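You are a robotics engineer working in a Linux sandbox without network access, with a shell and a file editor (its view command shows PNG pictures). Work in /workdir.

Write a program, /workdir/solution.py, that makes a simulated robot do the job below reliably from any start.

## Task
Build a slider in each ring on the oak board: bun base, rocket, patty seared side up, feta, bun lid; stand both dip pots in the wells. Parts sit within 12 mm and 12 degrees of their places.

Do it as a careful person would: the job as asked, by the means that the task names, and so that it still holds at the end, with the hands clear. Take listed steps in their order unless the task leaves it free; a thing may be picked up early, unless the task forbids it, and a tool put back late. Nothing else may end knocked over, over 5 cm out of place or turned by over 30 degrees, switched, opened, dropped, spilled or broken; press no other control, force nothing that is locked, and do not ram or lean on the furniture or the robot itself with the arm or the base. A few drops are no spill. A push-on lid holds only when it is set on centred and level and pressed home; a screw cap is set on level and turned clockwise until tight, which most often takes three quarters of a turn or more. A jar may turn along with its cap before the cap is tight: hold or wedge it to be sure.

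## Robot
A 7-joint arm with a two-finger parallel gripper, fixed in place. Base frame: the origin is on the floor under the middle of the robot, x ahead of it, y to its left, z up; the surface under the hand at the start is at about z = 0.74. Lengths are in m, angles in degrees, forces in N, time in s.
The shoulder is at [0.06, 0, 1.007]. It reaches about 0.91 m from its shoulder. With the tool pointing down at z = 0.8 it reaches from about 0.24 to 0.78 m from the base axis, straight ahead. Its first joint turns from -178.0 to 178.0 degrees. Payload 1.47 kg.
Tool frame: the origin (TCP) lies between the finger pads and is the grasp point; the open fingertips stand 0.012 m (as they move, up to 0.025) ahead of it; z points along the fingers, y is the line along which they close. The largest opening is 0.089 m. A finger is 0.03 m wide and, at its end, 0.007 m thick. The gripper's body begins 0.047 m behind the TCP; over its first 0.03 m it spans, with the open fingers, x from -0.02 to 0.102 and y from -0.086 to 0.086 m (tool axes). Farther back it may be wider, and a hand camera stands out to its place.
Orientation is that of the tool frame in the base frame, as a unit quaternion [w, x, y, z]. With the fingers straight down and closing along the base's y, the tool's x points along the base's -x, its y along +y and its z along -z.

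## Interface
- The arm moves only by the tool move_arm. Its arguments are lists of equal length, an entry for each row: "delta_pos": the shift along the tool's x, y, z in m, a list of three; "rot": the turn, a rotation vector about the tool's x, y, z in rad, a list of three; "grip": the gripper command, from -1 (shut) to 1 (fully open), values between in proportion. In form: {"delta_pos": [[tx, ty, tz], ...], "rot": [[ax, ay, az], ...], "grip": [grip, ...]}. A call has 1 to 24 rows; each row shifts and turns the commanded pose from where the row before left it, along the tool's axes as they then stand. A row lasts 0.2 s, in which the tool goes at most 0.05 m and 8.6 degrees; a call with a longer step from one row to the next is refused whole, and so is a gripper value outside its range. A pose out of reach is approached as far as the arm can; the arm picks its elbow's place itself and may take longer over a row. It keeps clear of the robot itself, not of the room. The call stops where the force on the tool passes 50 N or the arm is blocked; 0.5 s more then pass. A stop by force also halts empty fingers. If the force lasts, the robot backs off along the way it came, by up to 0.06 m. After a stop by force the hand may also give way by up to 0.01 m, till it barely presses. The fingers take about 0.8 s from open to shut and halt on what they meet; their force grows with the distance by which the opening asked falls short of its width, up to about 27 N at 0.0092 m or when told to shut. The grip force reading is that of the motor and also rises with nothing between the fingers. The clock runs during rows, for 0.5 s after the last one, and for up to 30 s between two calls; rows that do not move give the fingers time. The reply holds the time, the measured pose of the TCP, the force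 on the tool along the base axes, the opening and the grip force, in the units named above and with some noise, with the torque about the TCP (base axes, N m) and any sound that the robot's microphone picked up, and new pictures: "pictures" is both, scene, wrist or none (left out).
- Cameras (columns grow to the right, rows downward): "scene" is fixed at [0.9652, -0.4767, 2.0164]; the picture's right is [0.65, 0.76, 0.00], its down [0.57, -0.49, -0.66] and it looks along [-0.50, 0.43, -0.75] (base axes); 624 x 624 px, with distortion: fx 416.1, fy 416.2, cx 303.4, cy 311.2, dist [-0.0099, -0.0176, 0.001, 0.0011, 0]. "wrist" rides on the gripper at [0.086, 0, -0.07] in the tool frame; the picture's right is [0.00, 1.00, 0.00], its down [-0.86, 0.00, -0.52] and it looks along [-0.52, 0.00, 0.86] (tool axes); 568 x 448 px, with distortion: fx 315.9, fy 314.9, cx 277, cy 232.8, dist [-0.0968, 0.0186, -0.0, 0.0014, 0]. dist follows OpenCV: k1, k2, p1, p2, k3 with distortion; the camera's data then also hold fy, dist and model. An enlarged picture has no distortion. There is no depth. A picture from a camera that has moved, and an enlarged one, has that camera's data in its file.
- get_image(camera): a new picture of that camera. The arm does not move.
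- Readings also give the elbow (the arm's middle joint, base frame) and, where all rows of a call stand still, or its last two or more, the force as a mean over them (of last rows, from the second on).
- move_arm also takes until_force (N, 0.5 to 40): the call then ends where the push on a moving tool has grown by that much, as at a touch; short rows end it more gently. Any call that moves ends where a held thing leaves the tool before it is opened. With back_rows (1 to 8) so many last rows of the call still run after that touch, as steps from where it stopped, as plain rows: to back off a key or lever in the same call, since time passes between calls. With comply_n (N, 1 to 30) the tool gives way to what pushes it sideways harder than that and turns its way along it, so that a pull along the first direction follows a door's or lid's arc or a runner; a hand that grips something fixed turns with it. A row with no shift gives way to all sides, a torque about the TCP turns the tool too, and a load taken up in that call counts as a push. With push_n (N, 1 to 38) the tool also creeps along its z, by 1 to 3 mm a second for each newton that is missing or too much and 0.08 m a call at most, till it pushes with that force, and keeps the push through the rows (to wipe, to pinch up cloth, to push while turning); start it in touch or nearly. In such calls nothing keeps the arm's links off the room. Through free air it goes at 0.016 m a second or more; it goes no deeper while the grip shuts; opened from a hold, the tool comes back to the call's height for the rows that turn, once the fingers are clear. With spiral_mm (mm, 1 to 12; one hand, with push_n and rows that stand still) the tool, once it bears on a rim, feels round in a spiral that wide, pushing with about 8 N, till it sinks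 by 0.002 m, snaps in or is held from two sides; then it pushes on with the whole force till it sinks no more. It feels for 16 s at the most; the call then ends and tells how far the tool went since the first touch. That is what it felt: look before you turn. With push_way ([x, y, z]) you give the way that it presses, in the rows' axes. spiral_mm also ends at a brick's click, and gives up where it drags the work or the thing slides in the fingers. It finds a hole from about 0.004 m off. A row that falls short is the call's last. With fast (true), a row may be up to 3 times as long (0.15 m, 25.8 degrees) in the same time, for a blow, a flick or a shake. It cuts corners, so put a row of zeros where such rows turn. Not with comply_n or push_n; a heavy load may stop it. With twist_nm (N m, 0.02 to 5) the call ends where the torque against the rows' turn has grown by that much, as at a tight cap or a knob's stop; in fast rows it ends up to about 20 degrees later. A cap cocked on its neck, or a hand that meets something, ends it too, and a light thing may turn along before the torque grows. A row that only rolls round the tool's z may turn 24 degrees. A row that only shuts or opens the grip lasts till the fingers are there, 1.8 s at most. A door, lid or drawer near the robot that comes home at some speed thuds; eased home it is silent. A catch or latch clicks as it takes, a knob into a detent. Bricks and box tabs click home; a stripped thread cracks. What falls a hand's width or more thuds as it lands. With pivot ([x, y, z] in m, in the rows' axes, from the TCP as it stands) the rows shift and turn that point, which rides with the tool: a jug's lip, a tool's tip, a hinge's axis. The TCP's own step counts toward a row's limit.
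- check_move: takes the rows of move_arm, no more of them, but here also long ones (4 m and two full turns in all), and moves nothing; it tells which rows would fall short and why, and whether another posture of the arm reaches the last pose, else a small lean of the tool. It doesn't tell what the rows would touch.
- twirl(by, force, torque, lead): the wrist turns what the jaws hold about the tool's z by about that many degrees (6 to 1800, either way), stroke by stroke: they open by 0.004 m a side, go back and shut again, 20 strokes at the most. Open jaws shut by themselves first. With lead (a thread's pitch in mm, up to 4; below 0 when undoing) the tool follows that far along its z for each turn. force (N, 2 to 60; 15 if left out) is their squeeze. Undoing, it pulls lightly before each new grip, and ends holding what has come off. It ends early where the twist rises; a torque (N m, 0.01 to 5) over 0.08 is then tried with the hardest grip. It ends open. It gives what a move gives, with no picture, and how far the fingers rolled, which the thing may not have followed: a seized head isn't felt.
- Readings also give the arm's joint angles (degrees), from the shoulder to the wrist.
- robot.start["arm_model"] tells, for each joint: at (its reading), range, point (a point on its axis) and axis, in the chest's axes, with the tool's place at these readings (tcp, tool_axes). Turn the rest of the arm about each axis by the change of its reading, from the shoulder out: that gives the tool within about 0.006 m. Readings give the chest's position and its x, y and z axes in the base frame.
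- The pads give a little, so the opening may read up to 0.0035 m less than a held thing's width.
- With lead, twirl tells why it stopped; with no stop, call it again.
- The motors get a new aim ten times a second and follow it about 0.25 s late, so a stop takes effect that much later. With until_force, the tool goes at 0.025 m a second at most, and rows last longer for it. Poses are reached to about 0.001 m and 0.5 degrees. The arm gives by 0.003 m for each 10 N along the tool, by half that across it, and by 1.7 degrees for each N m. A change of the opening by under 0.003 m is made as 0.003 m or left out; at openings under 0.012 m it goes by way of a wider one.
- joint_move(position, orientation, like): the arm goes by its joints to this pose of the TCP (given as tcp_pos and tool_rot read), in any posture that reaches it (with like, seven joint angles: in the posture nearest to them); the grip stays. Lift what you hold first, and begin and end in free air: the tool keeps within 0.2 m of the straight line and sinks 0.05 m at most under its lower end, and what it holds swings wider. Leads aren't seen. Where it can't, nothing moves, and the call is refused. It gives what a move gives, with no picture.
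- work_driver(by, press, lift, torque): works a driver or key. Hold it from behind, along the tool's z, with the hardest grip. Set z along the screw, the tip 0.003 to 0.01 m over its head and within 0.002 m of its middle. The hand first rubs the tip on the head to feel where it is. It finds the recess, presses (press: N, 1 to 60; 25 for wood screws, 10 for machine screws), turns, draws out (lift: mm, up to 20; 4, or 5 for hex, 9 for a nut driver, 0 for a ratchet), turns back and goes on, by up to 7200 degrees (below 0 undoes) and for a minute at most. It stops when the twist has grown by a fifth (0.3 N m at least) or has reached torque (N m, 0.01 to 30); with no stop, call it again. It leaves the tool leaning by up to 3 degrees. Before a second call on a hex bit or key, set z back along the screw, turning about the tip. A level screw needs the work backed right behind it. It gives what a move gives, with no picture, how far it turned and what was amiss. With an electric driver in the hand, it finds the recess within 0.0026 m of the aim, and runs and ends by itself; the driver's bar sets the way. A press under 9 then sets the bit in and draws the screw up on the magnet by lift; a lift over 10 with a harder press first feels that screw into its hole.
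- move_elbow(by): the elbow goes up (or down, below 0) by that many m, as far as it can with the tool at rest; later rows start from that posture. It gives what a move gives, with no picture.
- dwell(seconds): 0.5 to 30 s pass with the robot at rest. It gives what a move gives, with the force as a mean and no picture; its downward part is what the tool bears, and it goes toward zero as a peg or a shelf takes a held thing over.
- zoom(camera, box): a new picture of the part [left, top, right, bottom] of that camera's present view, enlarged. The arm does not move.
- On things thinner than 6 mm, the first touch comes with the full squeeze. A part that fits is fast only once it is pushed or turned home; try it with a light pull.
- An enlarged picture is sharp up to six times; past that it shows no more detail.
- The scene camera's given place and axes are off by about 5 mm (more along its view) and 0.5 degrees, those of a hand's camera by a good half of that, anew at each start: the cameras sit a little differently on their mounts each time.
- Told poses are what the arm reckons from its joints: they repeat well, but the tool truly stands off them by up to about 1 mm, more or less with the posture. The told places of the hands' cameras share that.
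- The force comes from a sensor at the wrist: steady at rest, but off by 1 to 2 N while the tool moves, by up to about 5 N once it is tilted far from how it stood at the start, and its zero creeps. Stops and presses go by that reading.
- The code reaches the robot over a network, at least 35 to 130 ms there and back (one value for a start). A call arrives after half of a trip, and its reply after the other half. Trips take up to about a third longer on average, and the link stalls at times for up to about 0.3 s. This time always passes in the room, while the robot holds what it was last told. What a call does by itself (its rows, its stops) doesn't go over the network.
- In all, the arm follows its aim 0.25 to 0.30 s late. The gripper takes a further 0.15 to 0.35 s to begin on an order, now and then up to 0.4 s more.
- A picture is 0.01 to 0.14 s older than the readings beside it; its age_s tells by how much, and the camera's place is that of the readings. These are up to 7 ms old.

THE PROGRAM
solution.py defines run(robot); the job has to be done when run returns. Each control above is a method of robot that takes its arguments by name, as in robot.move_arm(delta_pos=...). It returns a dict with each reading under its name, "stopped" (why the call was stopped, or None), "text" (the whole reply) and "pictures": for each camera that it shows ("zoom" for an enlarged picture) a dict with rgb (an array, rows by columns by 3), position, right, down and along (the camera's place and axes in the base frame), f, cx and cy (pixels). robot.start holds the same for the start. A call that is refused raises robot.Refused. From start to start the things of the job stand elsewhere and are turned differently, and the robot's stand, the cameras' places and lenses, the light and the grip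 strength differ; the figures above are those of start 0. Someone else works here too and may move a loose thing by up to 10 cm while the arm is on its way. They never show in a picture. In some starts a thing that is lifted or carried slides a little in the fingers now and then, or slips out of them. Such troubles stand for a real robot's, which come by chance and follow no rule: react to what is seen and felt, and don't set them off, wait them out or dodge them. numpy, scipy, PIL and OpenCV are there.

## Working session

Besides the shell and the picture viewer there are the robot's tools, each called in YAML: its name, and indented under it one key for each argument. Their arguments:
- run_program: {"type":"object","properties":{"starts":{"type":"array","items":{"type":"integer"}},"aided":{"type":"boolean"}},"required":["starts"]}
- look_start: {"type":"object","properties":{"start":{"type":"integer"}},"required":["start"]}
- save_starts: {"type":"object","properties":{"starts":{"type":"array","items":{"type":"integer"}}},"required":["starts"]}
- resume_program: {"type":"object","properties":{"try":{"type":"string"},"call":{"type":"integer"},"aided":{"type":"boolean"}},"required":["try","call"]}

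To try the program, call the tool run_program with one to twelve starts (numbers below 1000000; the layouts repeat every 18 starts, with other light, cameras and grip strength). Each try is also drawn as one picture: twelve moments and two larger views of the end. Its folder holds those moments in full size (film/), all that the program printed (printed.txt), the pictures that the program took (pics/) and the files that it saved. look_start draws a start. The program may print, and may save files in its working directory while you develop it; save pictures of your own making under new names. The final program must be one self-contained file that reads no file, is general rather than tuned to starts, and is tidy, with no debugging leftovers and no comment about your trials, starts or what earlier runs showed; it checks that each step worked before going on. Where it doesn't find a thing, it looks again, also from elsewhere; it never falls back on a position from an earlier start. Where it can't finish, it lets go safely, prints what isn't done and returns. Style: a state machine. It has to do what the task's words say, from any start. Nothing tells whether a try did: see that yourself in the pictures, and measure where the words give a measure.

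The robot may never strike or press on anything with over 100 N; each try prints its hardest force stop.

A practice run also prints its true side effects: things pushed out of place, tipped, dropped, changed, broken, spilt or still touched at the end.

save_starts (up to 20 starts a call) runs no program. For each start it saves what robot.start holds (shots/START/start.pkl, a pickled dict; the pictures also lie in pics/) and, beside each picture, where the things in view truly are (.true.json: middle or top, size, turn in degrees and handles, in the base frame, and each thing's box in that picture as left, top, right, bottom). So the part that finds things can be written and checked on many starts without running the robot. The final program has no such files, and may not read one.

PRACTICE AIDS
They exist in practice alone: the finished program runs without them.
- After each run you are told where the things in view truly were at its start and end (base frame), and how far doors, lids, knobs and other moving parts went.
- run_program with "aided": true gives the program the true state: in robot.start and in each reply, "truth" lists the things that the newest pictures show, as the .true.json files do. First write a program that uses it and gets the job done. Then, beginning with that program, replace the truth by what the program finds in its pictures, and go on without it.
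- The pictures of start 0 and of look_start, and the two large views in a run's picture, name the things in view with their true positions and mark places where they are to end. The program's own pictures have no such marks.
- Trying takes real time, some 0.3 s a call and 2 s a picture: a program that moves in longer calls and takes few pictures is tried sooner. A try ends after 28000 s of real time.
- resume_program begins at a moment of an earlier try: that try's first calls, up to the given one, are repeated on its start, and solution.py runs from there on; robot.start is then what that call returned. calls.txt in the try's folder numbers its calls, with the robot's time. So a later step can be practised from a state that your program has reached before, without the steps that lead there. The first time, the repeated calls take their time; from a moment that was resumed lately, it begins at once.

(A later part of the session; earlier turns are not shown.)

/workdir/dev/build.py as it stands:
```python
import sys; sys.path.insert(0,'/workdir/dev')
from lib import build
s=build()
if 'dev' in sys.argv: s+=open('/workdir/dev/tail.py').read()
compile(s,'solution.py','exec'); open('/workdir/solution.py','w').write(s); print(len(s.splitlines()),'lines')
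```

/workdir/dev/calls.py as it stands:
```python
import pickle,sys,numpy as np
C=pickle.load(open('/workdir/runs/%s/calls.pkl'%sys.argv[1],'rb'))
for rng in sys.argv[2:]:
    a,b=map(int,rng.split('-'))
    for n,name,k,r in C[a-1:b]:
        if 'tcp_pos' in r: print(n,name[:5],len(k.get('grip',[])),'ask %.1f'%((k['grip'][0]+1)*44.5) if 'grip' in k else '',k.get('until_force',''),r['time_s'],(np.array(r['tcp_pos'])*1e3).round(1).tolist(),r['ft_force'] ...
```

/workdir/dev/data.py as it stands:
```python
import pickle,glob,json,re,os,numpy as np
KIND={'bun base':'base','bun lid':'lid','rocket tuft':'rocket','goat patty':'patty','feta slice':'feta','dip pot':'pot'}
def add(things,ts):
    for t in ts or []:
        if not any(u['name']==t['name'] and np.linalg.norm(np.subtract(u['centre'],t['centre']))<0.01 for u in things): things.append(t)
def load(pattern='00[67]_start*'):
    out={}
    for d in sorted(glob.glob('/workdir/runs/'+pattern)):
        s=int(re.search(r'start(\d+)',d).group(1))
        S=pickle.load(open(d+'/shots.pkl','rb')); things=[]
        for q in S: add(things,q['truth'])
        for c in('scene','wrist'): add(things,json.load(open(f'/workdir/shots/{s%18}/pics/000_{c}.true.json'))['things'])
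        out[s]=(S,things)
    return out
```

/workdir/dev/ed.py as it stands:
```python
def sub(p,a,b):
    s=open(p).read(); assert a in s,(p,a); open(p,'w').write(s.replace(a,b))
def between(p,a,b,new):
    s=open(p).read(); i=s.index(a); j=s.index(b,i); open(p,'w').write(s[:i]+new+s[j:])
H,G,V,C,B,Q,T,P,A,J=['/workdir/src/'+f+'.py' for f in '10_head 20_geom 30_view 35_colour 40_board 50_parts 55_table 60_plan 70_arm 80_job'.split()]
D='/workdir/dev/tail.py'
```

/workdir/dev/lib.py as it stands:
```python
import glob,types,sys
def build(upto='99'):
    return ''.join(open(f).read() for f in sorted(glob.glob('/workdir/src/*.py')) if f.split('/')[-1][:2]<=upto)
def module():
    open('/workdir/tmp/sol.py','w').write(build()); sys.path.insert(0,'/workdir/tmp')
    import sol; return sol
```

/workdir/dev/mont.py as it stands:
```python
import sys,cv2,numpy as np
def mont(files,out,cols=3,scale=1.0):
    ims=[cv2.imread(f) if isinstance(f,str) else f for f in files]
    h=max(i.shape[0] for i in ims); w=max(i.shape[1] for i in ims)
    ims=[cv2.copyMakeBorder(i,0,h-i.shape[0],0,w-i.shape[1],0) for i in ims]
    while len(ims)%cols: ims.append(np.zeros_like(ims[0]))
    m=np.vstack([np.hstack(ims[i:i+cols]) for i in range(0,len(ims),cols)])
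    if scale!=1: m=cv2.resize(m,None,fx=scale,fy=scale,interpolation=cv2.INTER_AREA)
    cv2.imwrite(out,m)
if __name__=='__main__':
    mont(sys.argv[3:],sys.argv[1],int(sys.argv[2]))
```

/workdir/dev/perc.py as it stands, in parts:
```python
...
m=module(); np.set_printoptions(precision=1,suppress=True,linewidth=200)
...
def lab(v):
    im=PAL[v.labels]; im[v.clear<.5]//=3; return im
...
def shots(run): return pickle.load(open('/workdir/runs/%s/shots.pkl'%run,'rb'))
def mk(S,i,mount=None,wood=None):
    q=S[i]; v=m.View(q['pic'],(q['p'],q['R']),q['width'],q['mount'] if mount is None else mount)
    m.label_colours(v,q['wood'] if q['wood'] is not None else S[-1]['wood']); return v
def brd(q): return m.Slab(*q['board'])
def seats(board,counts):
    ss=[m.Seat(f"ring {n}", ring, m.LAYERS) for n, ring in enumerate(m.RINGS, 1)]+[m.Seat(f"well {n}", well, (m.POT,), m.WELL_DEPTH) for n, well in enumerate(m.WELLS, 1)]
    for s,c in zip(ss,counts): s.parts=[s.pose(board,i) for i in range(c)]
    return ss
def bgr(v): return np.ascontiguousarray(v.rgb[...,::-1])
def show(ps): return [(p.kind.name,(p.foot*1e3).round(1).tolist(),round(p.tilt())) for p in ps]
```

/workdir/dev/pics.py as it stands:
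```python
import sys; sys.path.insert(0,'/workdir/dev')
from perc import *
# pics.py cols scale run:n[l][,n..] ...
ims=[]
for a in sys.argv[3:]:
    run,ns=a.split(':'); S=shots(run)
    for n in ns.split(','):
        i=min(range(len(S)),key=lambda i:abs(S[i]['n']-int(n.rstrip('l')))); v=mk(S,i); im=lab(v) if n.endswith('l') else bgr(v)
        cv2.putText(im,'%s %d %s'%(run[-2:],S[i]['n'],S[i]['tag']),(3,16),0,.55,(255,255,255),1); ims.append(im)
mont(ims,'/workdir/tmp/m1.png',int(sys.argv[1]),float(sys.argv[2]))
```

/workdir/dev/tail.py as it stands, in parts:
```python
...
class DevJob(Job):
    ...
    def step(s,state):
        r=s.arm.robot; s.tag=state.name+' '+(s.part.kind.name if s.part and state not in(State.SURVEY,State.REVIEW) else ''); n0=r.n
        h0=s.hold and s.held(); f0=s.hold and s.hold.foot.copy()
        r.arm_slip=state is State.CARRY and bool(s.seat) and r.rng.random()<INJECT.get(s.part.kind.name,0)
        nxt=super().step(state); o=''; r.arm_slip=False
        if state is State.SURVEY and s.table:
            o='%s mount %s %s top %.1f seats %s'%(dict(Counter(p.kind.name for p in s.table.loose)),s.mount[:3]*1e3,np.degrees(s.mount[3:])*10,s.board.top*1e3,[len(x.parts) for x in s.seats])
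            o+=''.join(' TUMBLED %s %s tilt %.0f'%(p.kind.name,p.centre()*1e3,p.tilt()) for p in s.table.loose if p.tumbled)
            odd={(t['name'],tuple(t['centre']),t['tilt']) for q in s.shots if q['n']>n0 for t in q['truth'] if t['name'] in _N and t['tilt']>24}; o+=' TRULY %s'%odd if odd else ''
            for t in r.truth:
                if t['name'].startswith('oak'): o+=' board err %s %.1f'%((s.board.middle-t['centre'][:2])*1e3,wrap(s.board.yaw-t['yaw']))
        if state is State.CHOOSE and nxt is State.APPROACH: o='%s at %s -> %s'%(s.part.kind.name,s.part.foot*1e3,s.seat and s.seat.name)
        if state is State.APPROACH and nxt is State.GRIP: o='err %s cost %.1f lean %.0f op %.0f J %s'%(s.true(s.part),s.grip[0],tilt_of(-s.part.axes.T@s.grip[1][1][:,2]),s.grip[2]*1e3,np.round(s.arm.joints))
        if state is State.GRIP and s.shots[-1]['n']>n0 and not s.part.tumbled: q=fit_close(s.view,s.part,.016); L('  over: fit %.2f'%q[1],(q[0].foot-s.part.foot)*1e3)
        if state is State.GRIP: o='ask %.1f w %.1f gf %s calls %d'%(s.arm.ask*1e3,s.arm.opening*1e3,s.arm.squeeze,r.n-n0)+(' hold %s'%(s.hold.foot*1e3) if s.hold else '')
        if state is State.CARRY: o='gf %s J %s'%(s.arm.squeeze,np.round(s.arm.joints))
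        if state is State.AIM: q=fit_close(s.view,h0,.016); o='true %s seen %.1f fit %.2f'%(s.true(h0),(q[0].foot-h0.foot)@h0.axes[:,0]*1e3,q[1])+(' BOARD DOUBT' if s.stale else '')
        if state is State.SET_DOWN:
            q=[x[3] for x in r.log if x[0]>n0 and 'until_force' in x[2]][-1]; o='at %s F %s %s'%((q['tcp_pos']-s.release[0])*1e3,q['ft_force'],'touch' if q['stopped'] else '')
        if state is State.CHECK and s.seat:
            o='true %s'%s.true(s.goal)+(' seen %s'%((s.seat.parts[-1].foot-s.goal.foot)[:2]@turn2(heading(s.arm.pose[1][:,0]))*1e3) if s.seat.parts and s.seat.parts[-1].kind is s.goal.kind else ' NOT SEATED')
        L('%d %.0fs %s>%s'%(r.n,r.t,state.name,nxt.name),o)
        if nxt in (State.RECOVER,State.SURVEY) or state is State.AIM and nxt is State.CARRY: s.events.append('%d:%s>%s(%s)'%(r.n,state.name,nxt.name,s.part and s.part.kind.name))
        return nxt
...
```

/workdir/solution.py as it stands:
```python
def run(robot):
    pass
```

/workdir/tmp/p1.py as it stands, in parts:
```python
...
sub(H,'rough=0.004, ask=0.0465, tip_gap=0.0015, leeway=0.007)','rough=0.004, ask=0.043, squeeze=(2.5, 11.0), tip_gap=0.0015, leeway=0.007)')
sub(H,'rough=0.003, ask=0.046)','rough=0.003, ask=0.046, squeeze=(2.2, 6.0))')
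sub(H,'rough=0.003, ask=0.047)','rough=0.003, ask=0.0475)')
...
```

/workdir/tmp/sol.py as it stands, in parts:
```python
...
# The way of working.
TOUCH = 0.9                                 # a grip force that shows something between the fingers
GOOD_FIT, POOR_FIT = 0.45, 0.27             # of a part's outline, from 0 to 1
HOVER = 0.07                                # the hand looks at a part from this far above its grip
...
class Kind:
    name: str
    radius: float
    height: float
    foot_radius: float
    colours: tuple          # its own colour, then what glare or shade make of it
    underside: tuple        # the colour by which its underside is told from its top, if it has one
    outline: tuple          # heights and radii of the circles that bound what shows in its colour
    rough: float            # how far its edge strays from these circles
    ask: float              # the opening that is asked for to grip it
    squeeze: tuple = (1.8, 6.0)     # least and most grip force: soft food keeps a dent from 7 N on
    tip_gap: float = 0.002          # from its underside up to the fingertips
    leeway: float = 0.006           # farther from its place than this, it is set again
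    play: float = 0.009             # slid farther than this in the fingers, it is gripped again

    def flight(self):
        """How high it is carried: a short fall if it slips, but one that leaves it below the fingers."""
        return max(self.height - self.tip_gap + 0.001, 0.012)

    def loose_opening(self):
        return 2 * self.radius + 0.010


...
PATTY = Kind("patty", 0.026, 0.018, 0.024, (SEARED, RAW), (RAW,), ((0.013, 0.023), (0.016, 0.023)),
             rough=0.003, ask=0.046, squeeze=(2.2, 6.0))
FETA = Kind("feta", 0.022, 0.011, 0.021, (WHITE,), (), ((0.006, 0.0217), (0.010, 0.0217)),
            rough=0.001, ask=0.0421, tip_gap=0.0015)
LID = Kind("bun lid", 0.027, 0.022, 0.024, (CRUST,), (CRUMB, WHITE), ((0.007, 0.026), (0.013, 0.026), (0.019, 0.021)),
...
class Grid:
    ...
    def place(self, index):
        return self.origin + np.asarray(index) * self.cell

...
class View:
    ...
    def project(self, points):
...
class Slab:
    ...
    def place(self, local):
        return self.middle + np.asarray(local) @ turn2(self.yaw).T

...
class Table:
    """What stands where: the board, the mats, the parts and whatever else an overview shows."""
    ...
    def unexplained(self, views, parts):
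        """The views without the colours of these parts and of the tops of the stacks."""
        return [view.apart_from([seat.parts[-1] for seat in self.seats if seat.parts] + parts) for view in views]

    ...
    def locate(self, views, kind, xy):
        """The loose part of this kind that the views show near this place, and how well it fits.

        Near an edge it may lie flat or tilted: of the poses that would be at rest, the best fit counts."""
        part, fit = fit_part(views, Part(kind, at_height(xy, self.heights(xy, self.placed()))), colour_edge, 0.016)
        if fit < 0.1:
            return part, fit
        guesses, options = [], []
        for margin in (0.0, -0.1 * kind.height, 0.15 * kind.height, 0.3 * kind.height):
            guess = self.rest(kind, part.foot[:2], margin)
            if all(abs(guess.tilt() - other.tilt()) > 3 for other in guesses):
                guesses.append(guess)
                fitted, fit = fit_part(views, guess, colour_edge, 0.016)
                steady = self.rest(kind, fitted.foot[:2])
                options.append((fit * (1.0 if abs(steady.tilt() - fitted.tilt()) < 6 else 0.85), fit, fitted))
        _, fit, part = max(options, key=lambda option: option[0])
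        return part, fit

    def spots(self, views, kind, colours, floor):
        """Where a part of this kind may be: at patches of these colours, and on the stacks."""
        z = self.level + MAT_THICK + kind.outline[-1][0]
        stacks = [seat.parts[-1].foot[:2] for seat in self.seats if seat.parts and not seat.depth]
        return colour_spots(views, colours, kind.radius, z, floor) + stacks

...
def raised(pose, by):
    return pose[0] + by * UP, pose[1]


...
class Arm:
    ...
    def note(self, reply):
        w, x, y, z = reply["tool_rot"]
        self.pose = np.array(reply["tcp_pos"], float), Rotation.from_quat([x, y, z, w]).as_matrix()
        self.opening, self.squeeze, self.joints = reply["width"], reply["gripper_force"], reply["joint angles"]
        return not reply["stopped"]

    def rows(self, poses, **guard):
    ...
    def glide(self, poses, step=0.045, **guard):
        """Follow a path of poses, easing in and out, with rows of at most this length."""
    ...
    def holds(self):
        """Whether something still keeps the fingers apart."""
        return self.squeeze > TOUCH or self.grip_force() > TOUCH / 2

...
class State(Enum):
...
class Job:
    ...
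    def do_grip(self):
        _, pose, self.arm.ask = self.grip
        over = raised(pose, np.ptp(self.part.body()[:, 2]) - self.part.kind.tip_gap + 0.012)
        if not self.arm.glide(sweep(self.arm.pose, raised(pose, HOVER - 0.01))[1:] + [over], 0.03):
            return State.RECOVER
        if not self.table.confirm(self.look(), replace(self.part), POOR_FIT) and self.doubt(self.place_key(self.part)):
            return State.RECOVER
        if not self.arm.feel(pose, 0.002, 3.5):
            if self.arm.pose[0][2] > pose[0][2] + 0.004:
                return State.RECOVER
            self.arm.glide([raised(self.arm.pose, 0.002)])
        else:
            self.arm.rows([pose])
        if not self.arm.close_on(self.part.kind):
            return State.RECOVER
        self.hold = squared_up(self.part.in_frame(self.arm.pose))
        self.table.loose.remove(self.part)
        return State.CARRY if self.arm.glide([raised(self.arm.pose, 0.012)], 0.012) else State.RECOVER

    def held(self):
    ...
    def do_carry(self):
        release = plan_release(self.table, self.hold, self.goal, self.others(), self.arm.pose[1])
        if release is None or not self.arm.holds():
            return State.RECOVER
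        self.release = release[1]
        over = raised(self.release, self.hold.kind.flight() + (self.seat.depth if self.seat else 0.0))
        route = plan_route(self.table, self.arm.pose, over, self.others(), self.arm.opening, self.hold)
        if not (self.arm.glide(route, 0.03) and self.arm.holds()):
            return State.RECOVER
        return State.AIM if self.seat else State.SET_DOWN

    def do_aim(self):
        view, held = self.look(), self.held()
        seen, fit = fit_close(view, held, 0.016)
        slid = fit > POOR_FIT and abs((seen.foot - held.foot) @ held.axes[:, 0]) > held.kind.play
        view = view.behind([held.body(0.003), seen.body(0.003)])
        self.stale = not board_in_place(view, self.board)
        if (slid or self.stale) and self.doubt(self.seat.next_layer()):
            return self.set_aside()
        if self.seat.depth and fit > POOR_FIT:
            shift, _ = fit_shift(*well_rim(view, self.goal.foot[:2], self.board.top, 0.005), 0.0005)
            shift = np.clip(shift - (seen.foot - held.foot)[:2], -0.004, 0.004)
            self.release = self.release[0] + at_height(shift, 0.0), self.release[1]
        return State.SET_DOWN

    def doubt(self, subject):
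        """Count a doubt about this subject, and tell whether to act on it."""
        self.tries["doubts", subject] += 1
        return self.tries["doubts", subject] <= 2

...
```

View /workdir/tmp/m1.png

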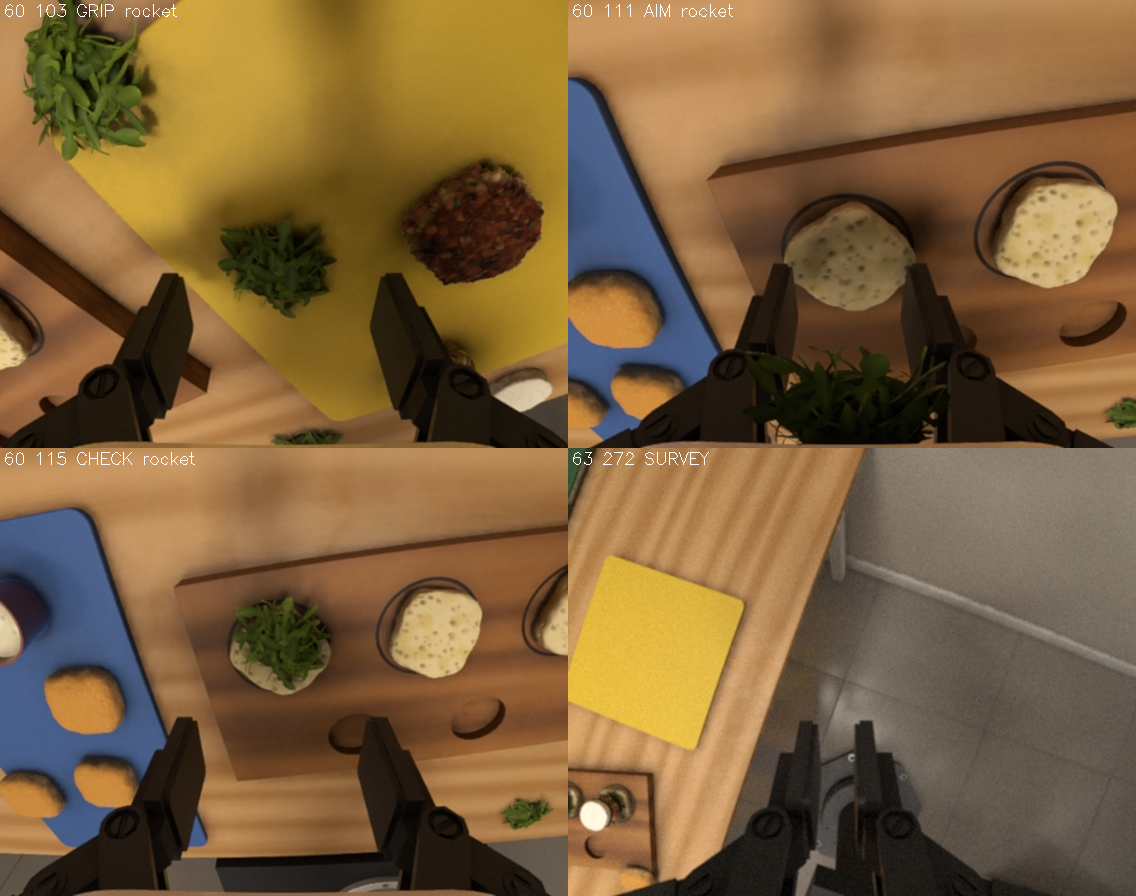

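```bash
cd /workdir; python3 - <<'E'
import sys; sys.path.insert(0,'/workdir/dev')
from ed import *
sub(H,'squeeze: tuple = (1.8, 6.0) ','squeeze: tuple = (0.9, 6.0) ')
sub(H,'rough=0.003, ask=0.046, squeeze=(2.2, 6.0))','rough=0.003, ask=0.046)')
sub(H,'rough=0.001, ask=0.0421, tip_gap','rough=0.001, ask=0.0421, squeeze=(1.5, 6.0), tip_gap')
sub(H,'TOUCH = 0.9  ','TOUCH = 0.8  ')
sub(H,'GOOD_FIT, POOR_FIT = 0.45, 0.27             # of','GOOD_FIT, POOR_FIT, NO_FIT = 0.45, 0.27, 0.1    # of')
sub(T,'if fit < 0.1:','if fit < NO_FIT:')
sub(A,'''        return not reply["stopped"]
''','''        self.jolted = "left the tool" in (reply["stopped"] or "")
        return not reply["stopped"]
''')
sub(J,'''        return State.CARRY if self.arm.glide([raised(self.arm.pose, 0.012)], 0.012) else State.RECOVER
''','''        lifted = self.arm.glide([raised(self.arm.pose, 0.012)], 0.012)
        return State.CARRY if lifted or self.arm.jolted else State.RECOVER
''')
sub(J,'''        if not (self.arm.glide(route, 0.03) and self.arm.holds()):
            return State.RECOVER
        return State.AIM''','''        if not self.arm.glide(route, 0.03):
            return State.CARRY if self.arm.jolted and self.doubt(self.goal) else State.RECOVER
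        if not self.arm.holds():
            return State.RECOVER
        return State.AIM''')
sub(J,'slid = fit > POOR_FIT and abs(','slid = fit < NO_FIT or abs(')
sub(D,"if nxt in (State.RECOVER,State.SURVEY) or","if nxt in (State.RECOVER,State.SURVEY) and state is not State.RECOVER or nxt is state or")
E
python3 dev/build.py dev
```

```text
1631 lines
```

run_program:
  starts: [66,67,68,69,70,71]
  aided: true

```text
start 66: the program ran to its end; ended at 836 s after 481 calls; force stops 0; side effects: none; picture: runs/039_start66/film.png
truly, at the start (base frame, m): oak tasting board middle [0.46, -0.02, 0.749], turned -3.0 degrees; bun base middle [0.388, 0.403, 0.748], turned -64.0 degrees; bun base middle [0.216, 0.295, 0.753], turned 140.0 degrees; bun base middle [0.423, 0.286, 0.756], turned -76.0 degrees; rocket tuft middle [0.308, -0.181, 0.745], turned -154.0 degrees; rocket tuft middle [0.467, -0.253, 0.753], turned 0.0 degrees; rocket tuft middle [0.498, -0.334, 0.753], turned 169.0 degrees; goat patty middle [0.29, -0.365, 0.757], turned 49.0 degrees; goat patty middle [0.402, -0.36, 0.757], turned -163.0 degrees; goat patty middle [0.572, -0.201, 0.749], turned 139.0 degrees; feta slice middle [0.316, -0.447, 0.753], turned -150.0 degrees; feta slice middle [0.547, -0.414, 0.75], turned -133.0 degrees; feta slice middle [0.235, -0.443, 0.745], turned 100.0 degrees; bun lid middle [0.268, 0.197, 0.759], turned 170.0 degrees; bun lid middle [0.317, 0.289, 0.759], turned -53.0 degrees; bun lid middle [0.44, 0.197, 0.759], turned -96.0 degrees
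truly, at the end (base frame, m): oak tasting board middle [0.46, -0.02, 0.749], turned -3.0 degrees; bun base middle [0.366, 0.02, 0.766], turned -100.0 degrees; bun base middle [0.463, 0.016, 0.766], turned -21.0 degrees; bun base middle [0.555, 0.009, 0.766], turned -92.0 degrees; rocket tuft middle [0.367, 0.021, 0.779], turned 15.0 degrees; rocket tuft middle [0.46, 0.017, 0.779], turned -172.0 degrees; goat patty middle [0.461, 0.017, 0.793], turned 87.0 degrees; goat patty middle [0.365, 0.021, 0.793], turned 144.0 degrees; bun lid middle [0.462, 0.015, 0.823], turned 150.0 degrees; bun lid middle [0.367, 0.021, 0.823], turned -78.0 degrees; bun lid middle [0.558, 0.011, 0.823], turned -102.0 degrees; dip pot middle [0.501, -0.071, 0.774], turned -117.0 degrees; dip pot middle [0.409, -0.064, 0.767], turned -70.0 degrees
Not done: well 2 lacks dip pot.
t 836 calls 481 ['67:GRIP>RECOVER(bun base)', '363:SET_DOWN>RECOVER(dip pot)', '366:CARRY>RECOVER(dip pot)', '396:CHOOSE>SURVEY(dip pot)', '425:CHOOSE>SURVEY(dip pot)', '450:CHOOSE>SURVEY(dip pot)']

start 67: the program ran to its end; ended at 591 s after 325 calls; force stops 0; side effects: none; picture: runs/039_start67/film.png
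truly, at the start (base frame, m): oak tasting board middle [0.46, -0.079, 0.749], turned -89.0 degrees; bun base middle [0.318, 0.324, 0.748], turned -20.0 degrees; bun base middle [0.43, 0.328, 0.748], turned -23.0 degrees; bun base middle [0.44, 0.234, 0.756], turned -176.0 degrees; rocket tuft middle [0.378, -0.285, 0.753], turned 161.0 degrees; rocket tuft middle [0.615, -0.426, 0.745], turned 115.0 degrees; goat patty middle [0.328, -0.388, 0.757], turned 148.0 degrees; goat patty middle [0.414, -0.391, 0.757], turned -165.0 degrees; goat patty middle [0.662, -0.313, 0.749], turned 102.0 degrees; bun lid middle [0.234, 0.156, 0.759], turned 161.0 degrees; bun lid middle [0.354, 0.147, 0.759], turned -143.0 degrees; bun lid middle [0.44, 0.147, 0.759], turned -96.0 degrees; dip pot middle [0.616, 0.268, 0.758], turned -34.0 degrees; dip pot middle [0.617, 0.142, 0.758], turned 3.0 degrees; bun board middle [0.397, 0.19, 0.744], turned -90.0 degrees; filling board middle [0.414, -0.391, 0.744], turned -92.0 degrees
truly, at the end (base frame, m): oak tasting board middle [0.46, -0.079, 0.749], turned -89.0 degrees; bun base middle [0.494, 0.015, 0.766], turned -59.0 degrees; bun base middle [0.495, -0.079, 0.766], turned -65.0 degrees; bun base middle [0.496, -0.173, 0.766], turned 154.0 degrees; rocket tuft middle [0.496, -0.079, 0.779], turned -53.0 degrees; rocket tuft middle [0.497, -0.174, 0.779], turned 102.0 degrees; goat patty middle [0.497, -0.173, 0.793], turned 161.0 degrees; goat patty middle [0.496, -0.078, 0.793], turned -148.0 degrees; goat patty middle [0.493, 0.016, 0.793], turned 112.0 degrees; bun lid middle [0.495, 0.017, 0.823], turned 162.0 degrees; bun lid middle [0.495, -0.079, 0.823], turned -158.0 degrees; bun lid middle [0.498, -0.174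, 0.823], turned -119.0 degrees; dip pot middle [0.413, -0.033, 0.767], turned 146.0 degrees; dip pot middle [0.414, -0.127, 0.767], turned -12.0 degrees
All three sliders and both pots are in place.
t 591 calls 325 []

start 68: the program ran to its end; ended at 644 s after 325 calls; force stops 0; side effects: none; picture: runs/039_start68/film.png
truly, at the start (base frame, m): oak tasting board middle [0.542, 0.015, 0.749], turned -86.0 degrees; bun base middle [0.355, 0.384, 0.755], turned -122.0 degrees; bun base middle [0.502, 0.434, 0.748], turned -69.0 degrees; bun base middle [0.54, 0.334, 0.756], turned -176.0 degrees; rocket tuft middle [0.395, -0.215, 0.753], turned 100.0 degrees; rocket tuft middle [0.525, -0.192, 0.753], turned 152.0 degrees; rocket tuft middle [0.776, -0.164, 0.745], turned -174.0 degrees; goat patty middle [0.422, -0.289, 0.757], turned -101.0 degrees; goat patty middle [0.554, -0.349, 0.757], turned 6.0 degrees; goat patty middle [0.63, -0.292, 0.757], turned -11.0 degrees; feta slice middle [0.333, -0.409, 0.745], turned -21.0 degrees; feta slice middle [0.464, -0.393, 0.753], turned -10.0 degrees; feta slice middle [0.656, -0.389, 0.753], turned -129.0 degrees; bun lid middle [0.368, 0.247, 0.759], turned 170.0 degrees; bun lid middle [0.454, 0.247, 0.759], turned -143.0 degrees; bun lid middle [0.54, 0.247, 0.759], turned -96.0 degrees
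truly, at the end (base frame, m): oak tasting board middle [0.542, 0.015, 0.749], turned -86.0 degrees; bun base middle [0.576, 0.017, 0.766], turned 170.0 degrees; bun base middle [0.569, 0.112, 0.766], turned -81.0 degrees; bun base middle [0.582, -0.077, 0.766], turned 160.0 degrees; rocket tuft middle [0.571, 0.112, 0.779], turned 177.0 degrees; rocket tuft middle [0.583, -0.078, 0.779], turned 160.0 degrees; goat patty middle [0.577, 0.016, 0.793], turned -80.0 degrees; goat patty middle [0.583, -0.078, 0.793], turned 15.0 degrees; goat patty middle [0.571, 0.112, 0.793], turned 7.0 degrees; bun lid middle [0.572, 0.114, 0.823], turned 165.0 degrees; bun lid middle [0.579, 0.018, 0.823], turned -153.0 degrees; bun lid middle [0.585, -0.077, 0.823], turned -111.0 degrees; dip pot middle [0.491, 0.06, 0.767], turned -125.0 degrees; dip pot middle [0.497, -0.035, 0.767], turned -137.0 degrees
All three sliders and both pots are in place.
t 644 calls 325 []

start 69: the program ran to its end; ended at 854 s after 481 calls; force stops 0; side effects: none; picture: runs/039_start69/film.png
truly, at the start (base frame, m): oak tasting board middle [0.438, 0.044, 0.749], turned 171.0 degrees; bun base middle [0.354, 0.346, 0.756], turned -66.0 degrees; bun base middle [0.257, 0.392, 0.753], turned -154.0 degrees; bun base middle [0.433, 0.385, 0.755], turned 89.0 degrees; rocket tuft middle [0.391, -0.191, 0.753], turned -146.0 degrees; rocket tuft middle [0.558, -0.12, 0.745], turned -78.0 degrees; goat patty middle [0.226, -0.294, 0.749], turned -148.0 degrees; goat patty middle [0.333, -0.274, 0.757], turned -123.0 degrees; goat patty middle [0.672, -0.231, 0.749], turned 119.0 degrees; feta slice middle [0.413, -0.294, 0.753], turned -15.0 degrees; feta slice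 middle [0.415, -0.396, 0.753], turned -103.0 degrees; feta slice middle [0.526, -0.351, 0.753], turned -139.0 degrees; bun lid middle [0.436, 0.46, 0.751], turned -77.0 degrees; bun lid middle [0.354, 0.247, 0.759], turned -143.0 degrees; bun lid middle [0.44, 0.247, 0.759], turned -96.0 degrees; dip pot middle [0.579, 0.38, 0.763], turned 146.0 degrees
truly, at the end (base frame, m): oak tasting board middle [0.438, 0.044, 0.749], turned 171.0 degrees; bun base middle [0.432, 0.011, 0.766], turned 134.0 degrees; bun base middle [0.339, 0.024, 0.766], turned 49.0 degrees; rocket tuft middle [0.337, 0.026, 0.779], turned -71.0 degrees; goat patty middle [0.436, 0.01, 0.793], turned -117.0 degrees; goat patty middle [0.527, -0.003, 0.793], turned -96.0 degrees; goat patty middle [0.338, 0.026, 0.793], turned 120.0 degrees; bun lid middle [0.339, 0.025, 0.823], turned -103.0 degrees; bun lid middle [0.433, 0.011, 0.823], turned -162.0 degrees; bun lid middle [0.528, -0.003, 0.823], turned -111.0 degrees; dip pot middle [0.493, 0.083, 0.767], turned -114.0 degrees; dip pot middle [0.399, 0.098, 0.767], turned 13.0 degrees
All three sliders and both pots are in place.
t 854 calls 481 ['47:APPROACH>SURVEY(bun base)', '83:CARRY>CARRY(bun base)', '85:CARRY>RECOVER(bun base)', '134:APPROACH>SURVEY(bun base)', '422:SET_DOWN>RECOVER(dip pot)', '427:CHOOSE>SURVEY(dip pot)']

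start 70: the program ran to its end; ended at 668 s after 352 calls; force stops 0; side effects: none; picture: runs/039_start70/film.png
truly, at the start (base frame, m): oak tasting board middle [0.54, 0.019, 0.749], turned -84.0 degrees; bun base middle [0.368, 0.334, 0.756], turned 90.0 degrees; bun base middle [0.443, 0.369, 0.756], turned 9.0 degrees; bun base middle [0.36, 0.415, 0.748], turned 39.0 degrees; rocket tuft middle [0.385, -0.185, 0.751], turned 94.0 degrees; rocket tuft middle [0.501, -0.21, 0.753], turned 126.0 degrees; rocket tuft middle [0.591, -0.273, 0.753], turned 51.0 degrees; goat patty middle [0.328, -0.398, 0.749], turned 101.0 degrees; goat patty middle [0.422, -0.323, 0.757], turned -76.0 degrees; goat patty middle [0.752, -0.121, 0.749], turned 75.0 degrees; feta slice middle [0.593, -0.357, 0.753], turned 169.0 degrees; feta slice middle [0.506, -0.327, 0.753], turned 0.0 degrees; bun lid middle [0.433, 0.252, 0.759], turned 169.0 degrees; bun lid middle [0.539, 0.385, 0.758], turned 5.0 degrees; bun lid middle [0.522, 0.286, 0.759], turned -170.0 degrees; dip pot middle [0.719, 0.298, 0.758], turned 148.0 degrees
truly, at the end (base frame, m): oak tasting board middle [0.54, 0.019, 0.749], turned -84.0 degrees; bun base middle [0.582, -0.072, 0.766], turned 56.0 degrees; bun base middle [0.564, 0.117, 0.766], turned -12.0 degrees; rocket tuft middle [0.565, 0.118, 0.779], turned 144.0 degrees; goat patty middle [0.564, 0.117, 0.793], turned 78.0 degrees; bun lid middle [0.584, -0.071, 0.823], turned 148.0 degrees; bun lid middle [0.563, 0.117, 0.823], turned -45.0 degrees; bun lid middle [0.574, 0.022, 0.823], turned -179.0 degrees; dip pot middle [0.487, 0.061, 0.767], turned 162.0 degrees; dip pot middle [0.497, -0.034, 0.767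], turned 26.0 degrees
All three sliders and both pots are in place.
t 668 calls 352 ['266:APPROACH>SURVEY(bun lid)']

start 71: the program ran to its end; ended at 598 s after 323 calls; force stops 0; side effects: none; picture: runs/039_start71/film.png
truly, at the start (base frame, m): oak tasting board middle [0.594, 0.123, 0.749], turned -88.0 degrees; bun base middle [0.391, 0.464, 0.756], turned -105.0 degrees; bun base middle [0.542, 0.557, 0.748], turned -154.0 degrees; bun base middle [0.59, 0.434, 0.756], turned -176.0 degrees; rocket tuft middle [0.437, -0.119, 0.753], turned -35.0 degrees; rocket tuft middle [0.611, -0.09, 0.753], turned 11.0 degrees; rocket tuft middle [0.758, -0.05, 0.745], turned -121.0 degrees; goat patty middle [0.466, -0.21, 0.757], turned 150.0 degrees; goat patty middle [0.552, -0.21, 0.757], turned -163.0 degrees; goat patty middle [0.81, -0.199, 0.749], turned -138.0 degrees; feta slice middle [0.466, -0.297, 0.753], turned -150.0 degrees; feta slice middle [0.552, -0.297, 0.753], turned -103.0 degrees; feta slice middle [0.621, -0.292, 0.753], turned 119.0 degrees; bun lid middle [0.382, 0.381, 0.759], turned 154.0 degrees; bun lid middle [0.504, 0.347, 0.759], turned -143.0 degrees; bun lid middle [0.59, 0.347, 0.759], turned -96.0 degrees
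truly, at the end (base frame, m): oak tasting board middle [0.594, 0.123, 0.749], turned -88.0 degrees; bun base middle [0.627, 0.123, 0.766], turned -129.0 degrees; bun base middle [0.624, 0.219, 0.766], turned -172.0 degrees; bun base middle [0.63, 0.029, 0.766], turned 166.0 degrees; rocket tuft middle [0.631, 0.03, 0.779], turned -34.0 degrees; rocket tuft middle [0.624, 0.219, 0.779], turned 20.0 degrees; rocket tuft middle [0.628, 0.123, 0.779], turned -114.0 degrees; goat patty middle [0.628, 0.124, 0.793], turned 169.0 degrees; goat patty middle [0.626, 0.218, 0.793], turned -138.0 degrees; goat patty middle [0.632, 0.03, 0.793], turned -170.0 degrees; feta slice middle [0.626, 0.219, 0.807], turned 148.0 degrees; bun lid middle [0.626, 0.22, 0.823], turned 155.0 degrees; bun lid middle [0.63, 0.124, 0.823], turned -149.0 degrees; bun lid middle [0.633, 0.03, 0.823], turned -107.0 degrees; dip pot middle [0.548, 0.074, 0.767], turned 101.0 degrees; dip pot middle [0.546, 0.168, 0.767], turned 132.0 degrees
All three sliders and both pots are in place.
t 598 calls 323 []
```

```bash
cd /workdir; sed -n '/CHOOSE>APPROACH dip pot/,$p' runs/039_start66/log.txt | sed 's/ mount .* top/ top/' | cut -c1-190; python3 dev/calls.py 039_start66 343-370 | grep -v dwell| cut -c1-110; sed -n '/CHOOSE>APPROACH dip pot/,$p' runs/039_start69/log.txt | sed 's/ mount .* top/ top/' | cut -c1-150
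```

```text
322 588s CHOOSE>APPROACH dip pot at [622.2 190.8 739.9] -> well 1
324 591s APPROACH>GRIP err n/a cost 0.5 lean 0 op 74 J [14. 31.  6. 95. -4. 55.  2.]
  over: fit 0.84 [0.4 0.1 0. ]
332 603s GRIP>CARRY ask 45.0 w 49.7 gf 9.6 calls 8 hold [ 0.2  0.  42.2]
334 611s CARRY>AIM gf 10.0 J [  6.  -6. -16. 151.  -4.  34.  63.]
335 611s AIM>SET_DOWN true n/a seen -1.0 fit 0.66
339 619s SET_DOWN>CHECK at [ 0.2 -0.4  0.1] F [-0.3, 0.3, 0.2] touch
340 619s CHECK>CHOOSE true n/a seen [1.3 0.1]
340 619s CHOOSE>APPROACH dip pot at [516.9 254.1 747.9] -> well 2
342 625s APPROACH>GRIP err n/a cost 0.5 lean 0 op 74 J [ 26.  17.   4. 113.  -1.  49.   1.]
  over: fit 0.73 [0.1 0.1 0. ]
350 636s GRIP>CARRY ask 45.0 w 49.7 gf 11.2 calls 8 hold [-0.1  0.  41.1]
352 645s CARRY>AIM gf 11.4 J [ 19.  11. -28. 132.   9.  38.  64.]
353 645s AIM>SET_DOWN true n/a seen -0.2 fit 0.67
  STOP 355 move_arm stopped in row 3: the held thing left the tool; the commanded pose is now the measured one [-0.6, -0.5, 1.3]
363 660s SET_DOWN>RECOVER at [-2.7 -0.6 10.8] F [-0.2, -0.2, 0.8] touch
363 660s RECOVER>CARRY 
366 667s CARRY>RECOVER gf 0.0 J [  2.  19. -25. 125.  13.  39.  11.]
369 670s RECOVER>SURVEY 
396 704s SURVEY>CHOOSE {} top 757.9 seats [5, 5, 5, 1, 0] board err [1.5 0.4] -0.3
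396 704s CHOOSE>SURVEY 
425 746s SURVEY>CHOOSE {} top 757.9 seats [5, 5, 5, 1, 0] board err [1.5 0.4] -0.3
425 746s CHOOSE>SURVEY 
450 785s SURVEY>CHOOSE {} top 757.9 seats [5, 5, 5, 1, 0] board err [1.5 0.4] -0.3
450 785s CHOOSE>SURVEY 
479 827s SURVEY>CHOOSE {} top 757.9 seats [5, 5, 5, 1, 0] board err [1.5 0.4] -0.3
479 827s CHOOSE>END 
343 move_ 4 ask 74.0  627.1 [516.5, 254.6, 819.4] [-0.3, 0.1, 0.2] w 0.0734 0.1  
345 move_ 15 ask 74.0 3.5 630.9 [517.0, 254.7, 790.0] [-0.4, 0.2, -0.2] w 0.0734 0.1  
346 move_ 1 ask 74.0  631.6 [516.9, 254.8, 788.8] [-0.3, -0.1, 0.2] w 0.0734 0.1  
347 move_ 1 ask 45.0  633.0 [517.0, 254.8, 789.0] [-0.2, -0.2, 0.6] w 0.0497 11.3  
350 move_ 4 ask 45.0  636.5 [517.1, 254.0, 801.3] [0.0, 0.1, -0.5] w 0.0497 11.2  
351 move_ 24 ask 45.0  643.1 [548.6, -66.9, 817.8] [-0.5, 0.1, -0.5] w 0.0497 10.9  
352 move_ 6 ask 45.0  644.9 [506.2, -69.3, 818.5] [-0.4, 0.2, -0.5] w 0.0497 11.4  
354 move_ 4 ask 45.0  647.1 [507.0, -69.5, 807.1] [0.1, 0.2, 5.5] w 0.0461 1.9  
355 move_ 21 ask 45.0 4.0 648.4 [508.4, -69.2, 807.2] [-0.6, -0.5, 1.3] w 0.0454 0.6 stopped in row 3: the hel
356 move_ 3 ask 45.0  649.6 [507.6, -70.9, 806.2] [1.4, 1.7, 4.8] w 0.0457 2.0  
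357 move_ 20 ask 45.0 4.0 651.3 [506.9, -71.5, 803.8] [1.0, 0.7, 1.3] w 0.0454 0.5 stopped in row 6: the force
358 move_ 3 ask 45.0  652.5 [503.1, -68.5, 803.8] [0.0, -0.5, 0.7] w 0.0454 0.2  
359 move_ 17 ask 45.0 4.0 654.5 [504.0, -68.3, 801.0] [-0.2, -0.1, 1.1] w 0.0457 0.8 stopped in row 7: the for
360 move_ 3 ask 45.0  655.6 [506.7, -69.6, 804.2] [-0.1, 0.0, 0.1] w 0.0454 0.1  
361 move_ 18 ask 45.0 4.0 657.6 [507.4, -69.2, 801.0] [-0.2, 0.2, 1.0] w 0.0457 1.2 stopped in row 7: the forc
362 move_ 3 ask 45.0  658.8 [502.6, -70.4, 803.9] [-0.2, -0.1, 0.1] w 0.0454 0.1  
363 move_ 17 ask 45.0 4.0 660.4 [502.4, -70.4, 800.8] [-0.2, -0.2, 0.8] w 0.0457 0.9 stopped in row 6: the for
364 move_ 13 ask 45.0  665.1 [503.7, -187.7, 800.2] [-0.3, 0.2, 0.2] w 0.0454 0.0  
369 move_ 1 ask 60.0  670.4 [503.9, -187.8, 800.4] [-0.4, -0.1, 0.0] w 0.0601 0.0  
370 move_ 6 ask 60.0  672.2 [503.8, -187.4, 919.6] [-0.5, -0.1, 0.2] w 0.0601 0.1  
383 680s CHOOSE>APPROACH dip pot at [565.6 289.8 747.6] -> well 2
385 684s APPROACH>GRIP err [-1.6 -1.4  0.4] tilt 0/0 cost 0.5 lean 0 op 74 J [19. 28. 13. 98. -7. 55. 35.]
  over: fit 0.75 [-0.8 -0.   0. ]
393 697s GRIP>CARRY ask 45.0 w 49.2 gf 10.9 calls 8 hold [ 0.2  0.  41.4]
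394 703s CARRY>AIM gf 11.0 J [ -2.  -7.  18. 152.   3.  35. -52.]
395 703s AIM>SET_DOWN true n/a seen -0.1 fit 0.69
399 712s SET_DOWN>CHECK at [ 0.5  0.2 -0.2] F [0.5, 0.4, 0.7] touch
400 712s CHECK>CHOOSE true n/a seen [ 0.2 -0.2]
400 712s CHOOSE>APPROACH dip pot at [576.1 379.3 748.9] -> well 1
402 716s APPROACH>GRIP err [-4.  -2.  -2.5] tilt 19/19 cost 2.5 lean 10 op 74 J [26. 51. 16. 59. -8. 79. 42.]
  over: fit 0.83 [-0.1 -0.   0. ]
410 731s GRIP>CARRY ask 45.0 w 49.6 gf 13.3 calls 8 hold [-2.9 -0.  44.2]
411 737s CARRY>AIM gf 13.7 J [-29.   7.  36. 139.   9.  31. -72.]
412 737s AIM>SET_DOWN true n/a seen 1.2 fit 0.41
422 753s SET_DOWN>RECOVER at [ 1.8 -0.6 11.9] F [-0.1, 0.3, 0.9] touch
422 753s RECOVER>CARRY 
423 758s CARRY>SET_DOWN gf 13.8 J [ -5.  29.  24. 113. -11.  32. -24.]
426 764s SET_DOWN>CHECK at [0.3 0.3 6. ] F [0.0, 0.5, 1.2] touch
427 764s CHECK>CHOOSE 
427 764s CHOOSE>SURVEY 
453 799s SURVEY>CHOOSE {'dip pot': 1} top 757.6 seats [5, 5, 5, 0, 1] board err [0.9 1.2] 0.3
453 799s CHOOSE>APPROACH dip pot at [602.8 185.7 739.6] -> well 1
455 807s APPROACH>GRIP err [-1.2 -1.2  0.4] tilt 0/0 cost 0.3 lean 0 op 74 J [ -0.  28.  22. 101. -13.  53.   8.]
  over: fit 0.78 [ 0.  -0.1  0. ]
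463 820s GRIP>CARRY ask 45.0 w 49.2 gf 11.0 calls 8 hold [ 0.6  0.  41.9]
464 824s CARRY>AIM gf 10.7 J [-23.  10.  33. 134.  -9.  38. -44.]
465 824s AIM>SET_DOWN true [-1.8 -0.2  0.2] tilt 0/0 seen -0.2 fit 0.64
469 832s SET_DOWN>CHECK at [-0.3  0.2  0.2] F [0.3, 0.5, 0.7] touch
470 832s CHECK>CHOOSE true [-1.2 -0.7  0.4] tilt 0/0 seen [0.2 0.1]
470 832s CHOOSE>REVIEW 
479 848s REVIEW>END 
```

```bash
cd /workdir; python3 dev/pics.py 3 0.8 039_start66:335,344,353,395 039_start69:404,412 | tail -1; python3 dev/calls.py 039_start69 405-426 | grep -v dwell| cut -c1-100
```

```text
405 move_ 23 ask 74.0 3.5 724.3 [587.7, 383.7, 791.4] [0.1, 0.1, 0.7] w 0.074 0.1  
406 move_ 1 ask 74.0  725.1 [587.0, 381.7, 791.6] [0.0, 0.4, 0.5] w 0.074 0.0  
407 move_ 1 ask 45.0  727.0 [587.0, 381.7, 791.7] [0.2, 0.4, 0.6] w 0.0496 13.7  
410 move_ 4 ask 45.0  730.7 [587.0, 381.9, 803.1] [0.2, 0.3, -0.4] w 0.0496 13.3  
411 move_ 24 ask 45.0  737.2 [491.4, 79.7, 819.5] [0.1, 0.4, -0.2] w 0.0496 13.7  
413 move_ 4 ask 45.0  738.8 [490.2, 78.9, 806.6] [0.4, 0.5, 0.1] w 0.0496 13.4  
414 move_ 17 ask 45.0 4.0 740.6 [490.5, 79.7, 803.4] [-0.3, 2.3, 1.3] w 0.0496 13.5 stopped in row 6
415 move_ 3 ask 45.0  741.8 [490.4, 80.4, 806.3] [0.2, 0.3, -0.1] w 0.0496 13.1  
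416 move_ 17 ask 45.0 4.0 744.8 [490.6, 81.5, 797.9] [0.0, 0.1, 1.2] w 0.0496 13.5 stopped in row 12
417 move_ 4 ask 45.0  746.1 [488.9, 76.6, 806.7] [0.0, 0.8, 0.6] w 0.0496 13.6  
418 move_ 18 ask 45.0 4.0 747.8 [489.2, 77.1, 806.2] [0.7, 0.3, 1.4] w 0.0496 13.3 stopped in row 5:
419 move_ 3 ask 45.0  749.0 [487.2, 79.5, 806.4] [0.2, 0.6, 1.0] w 0.0496 13.0  
420 move_ 17 ask 45.0 4.0 750.3 [488.1, 80.7, 805.3] [1.0, 0.9, 1.0] w 0.0496 13.0 stopped in row 4:
421 move_ 3 ask 45.0  751.5 [491.0, 78.0, 806.8] [0.1, 0.2, -0.1] w 0.0496 13.3  
422 move_ 18 ask 45.0 4.0 753.2 [491.6, 78.7, 804.6] [-0.1, 0.3, 0.9] w 0.0496 13.0 stopped in row 6
423 move_ 13 ask 45.0  758.0 [599.9, 184.3, 802.2] [0.1, 0.4, -0.1] w 0.0496 13.8  
424 move_ 24 ask 45.0 2.0 760.9 [601.2, 184.7, 789.7] [0.0, 0.5, 1.2] w 0.0496 13.4 stopped in row 1
425 move_ 1 ask 60.0  762.1 [601.1, 184.7, 789.6] [-0.1, 0.5, 1.0] w 0.0604 0.0  
426 move_ 6 ask 64.0  763.9 [600.6, 184.0, 859.5] [0.1, 0.5, 0.5] w 0.0644 0.1  
```

View /workdir/tmp/m1.png

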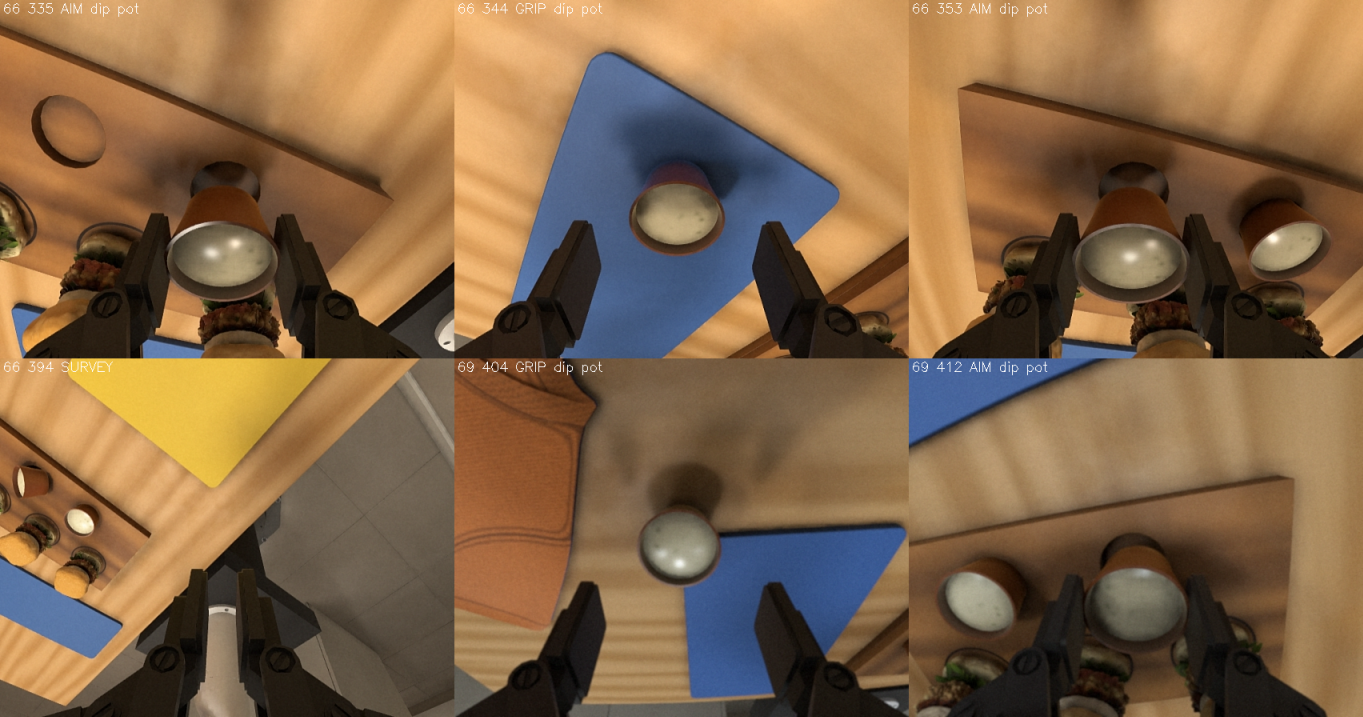

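```bash
cd /workdir; cat > tmp/t6.py <<'E'
import sys; sys.path.insert(0,'/workdir/dev')
from perc import *
S=shots('039_start66')
I=[i for i,q in enumerate(S) if 370<=q['n']<=396]; q=S[I[-1]]
print({(t['name'],tuple(t['centre']),t['tilt']) for s in S[I[0]:] for t in s['truth'] if t['name']=='dip pot'})
V=[mk(S,i,q['mount']) for i in I]; B=brd(q)
tb=m.Table(V,B,seats(B,[len(x) for x in q['seats']])); print(B.place(m.WELLS)*1e3)
U=tb.unexplained(V,[])
for xy in tb.spots(U,m.POT,m.POT.colours[:1],.45):
    p,f=tb.locate(U,m.POT,xy); print(xy*1e3,show([p]),f)
ims=[]
for v in V:
    c=v.project(np.array([.501,-.071,.78]))
    if 50<c[0]<518 and 50<c[1]<398:
        x,y=c.astype(int); ims.append(np.vstack([cv2.resize(a[y-45:y+45,x-45:x+45],(180,180),interpolation=cv2.INTER_CUBIC if k==0 else cv2.INTER_NEAREST) for k,a in enumerate((bgr(v),lab(v)))]))
cv2.imwrite('tmp/m1.png',np.hstack(ims[:8]))
E
python3 tmp/t6.py
```

```text
set()
[[411.3 -63.7]
 [506.2 -69.3]]
[508. -64.] [('dip pot', [506.7, -69.6, 748.9], 0)] 0.27825494294446146
[788. 216.] [('dip pot', [787.4, 223.6, 739.9], 0)] 0.26016050785444206
[792. 308.] [('dip pot', [787.1, 318.8, 739.9], 0)] 0.19189931276164895
[184. 424.] [('dip pot', [176.0, 418.0, 739.9], 0)] 0.07752735852362931
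[368.7  20.9] [('dip pot', [368.7, 20.9, 834.9], 0)] 0.0
[463.5  15.3] [('dip pot', [468.4, 21.6, 834.9], 0)] 0.03144943750803098
[558.4   9.8] [('dip pot', [558.4, 9.8, 834.9], 0)] 0.0
```

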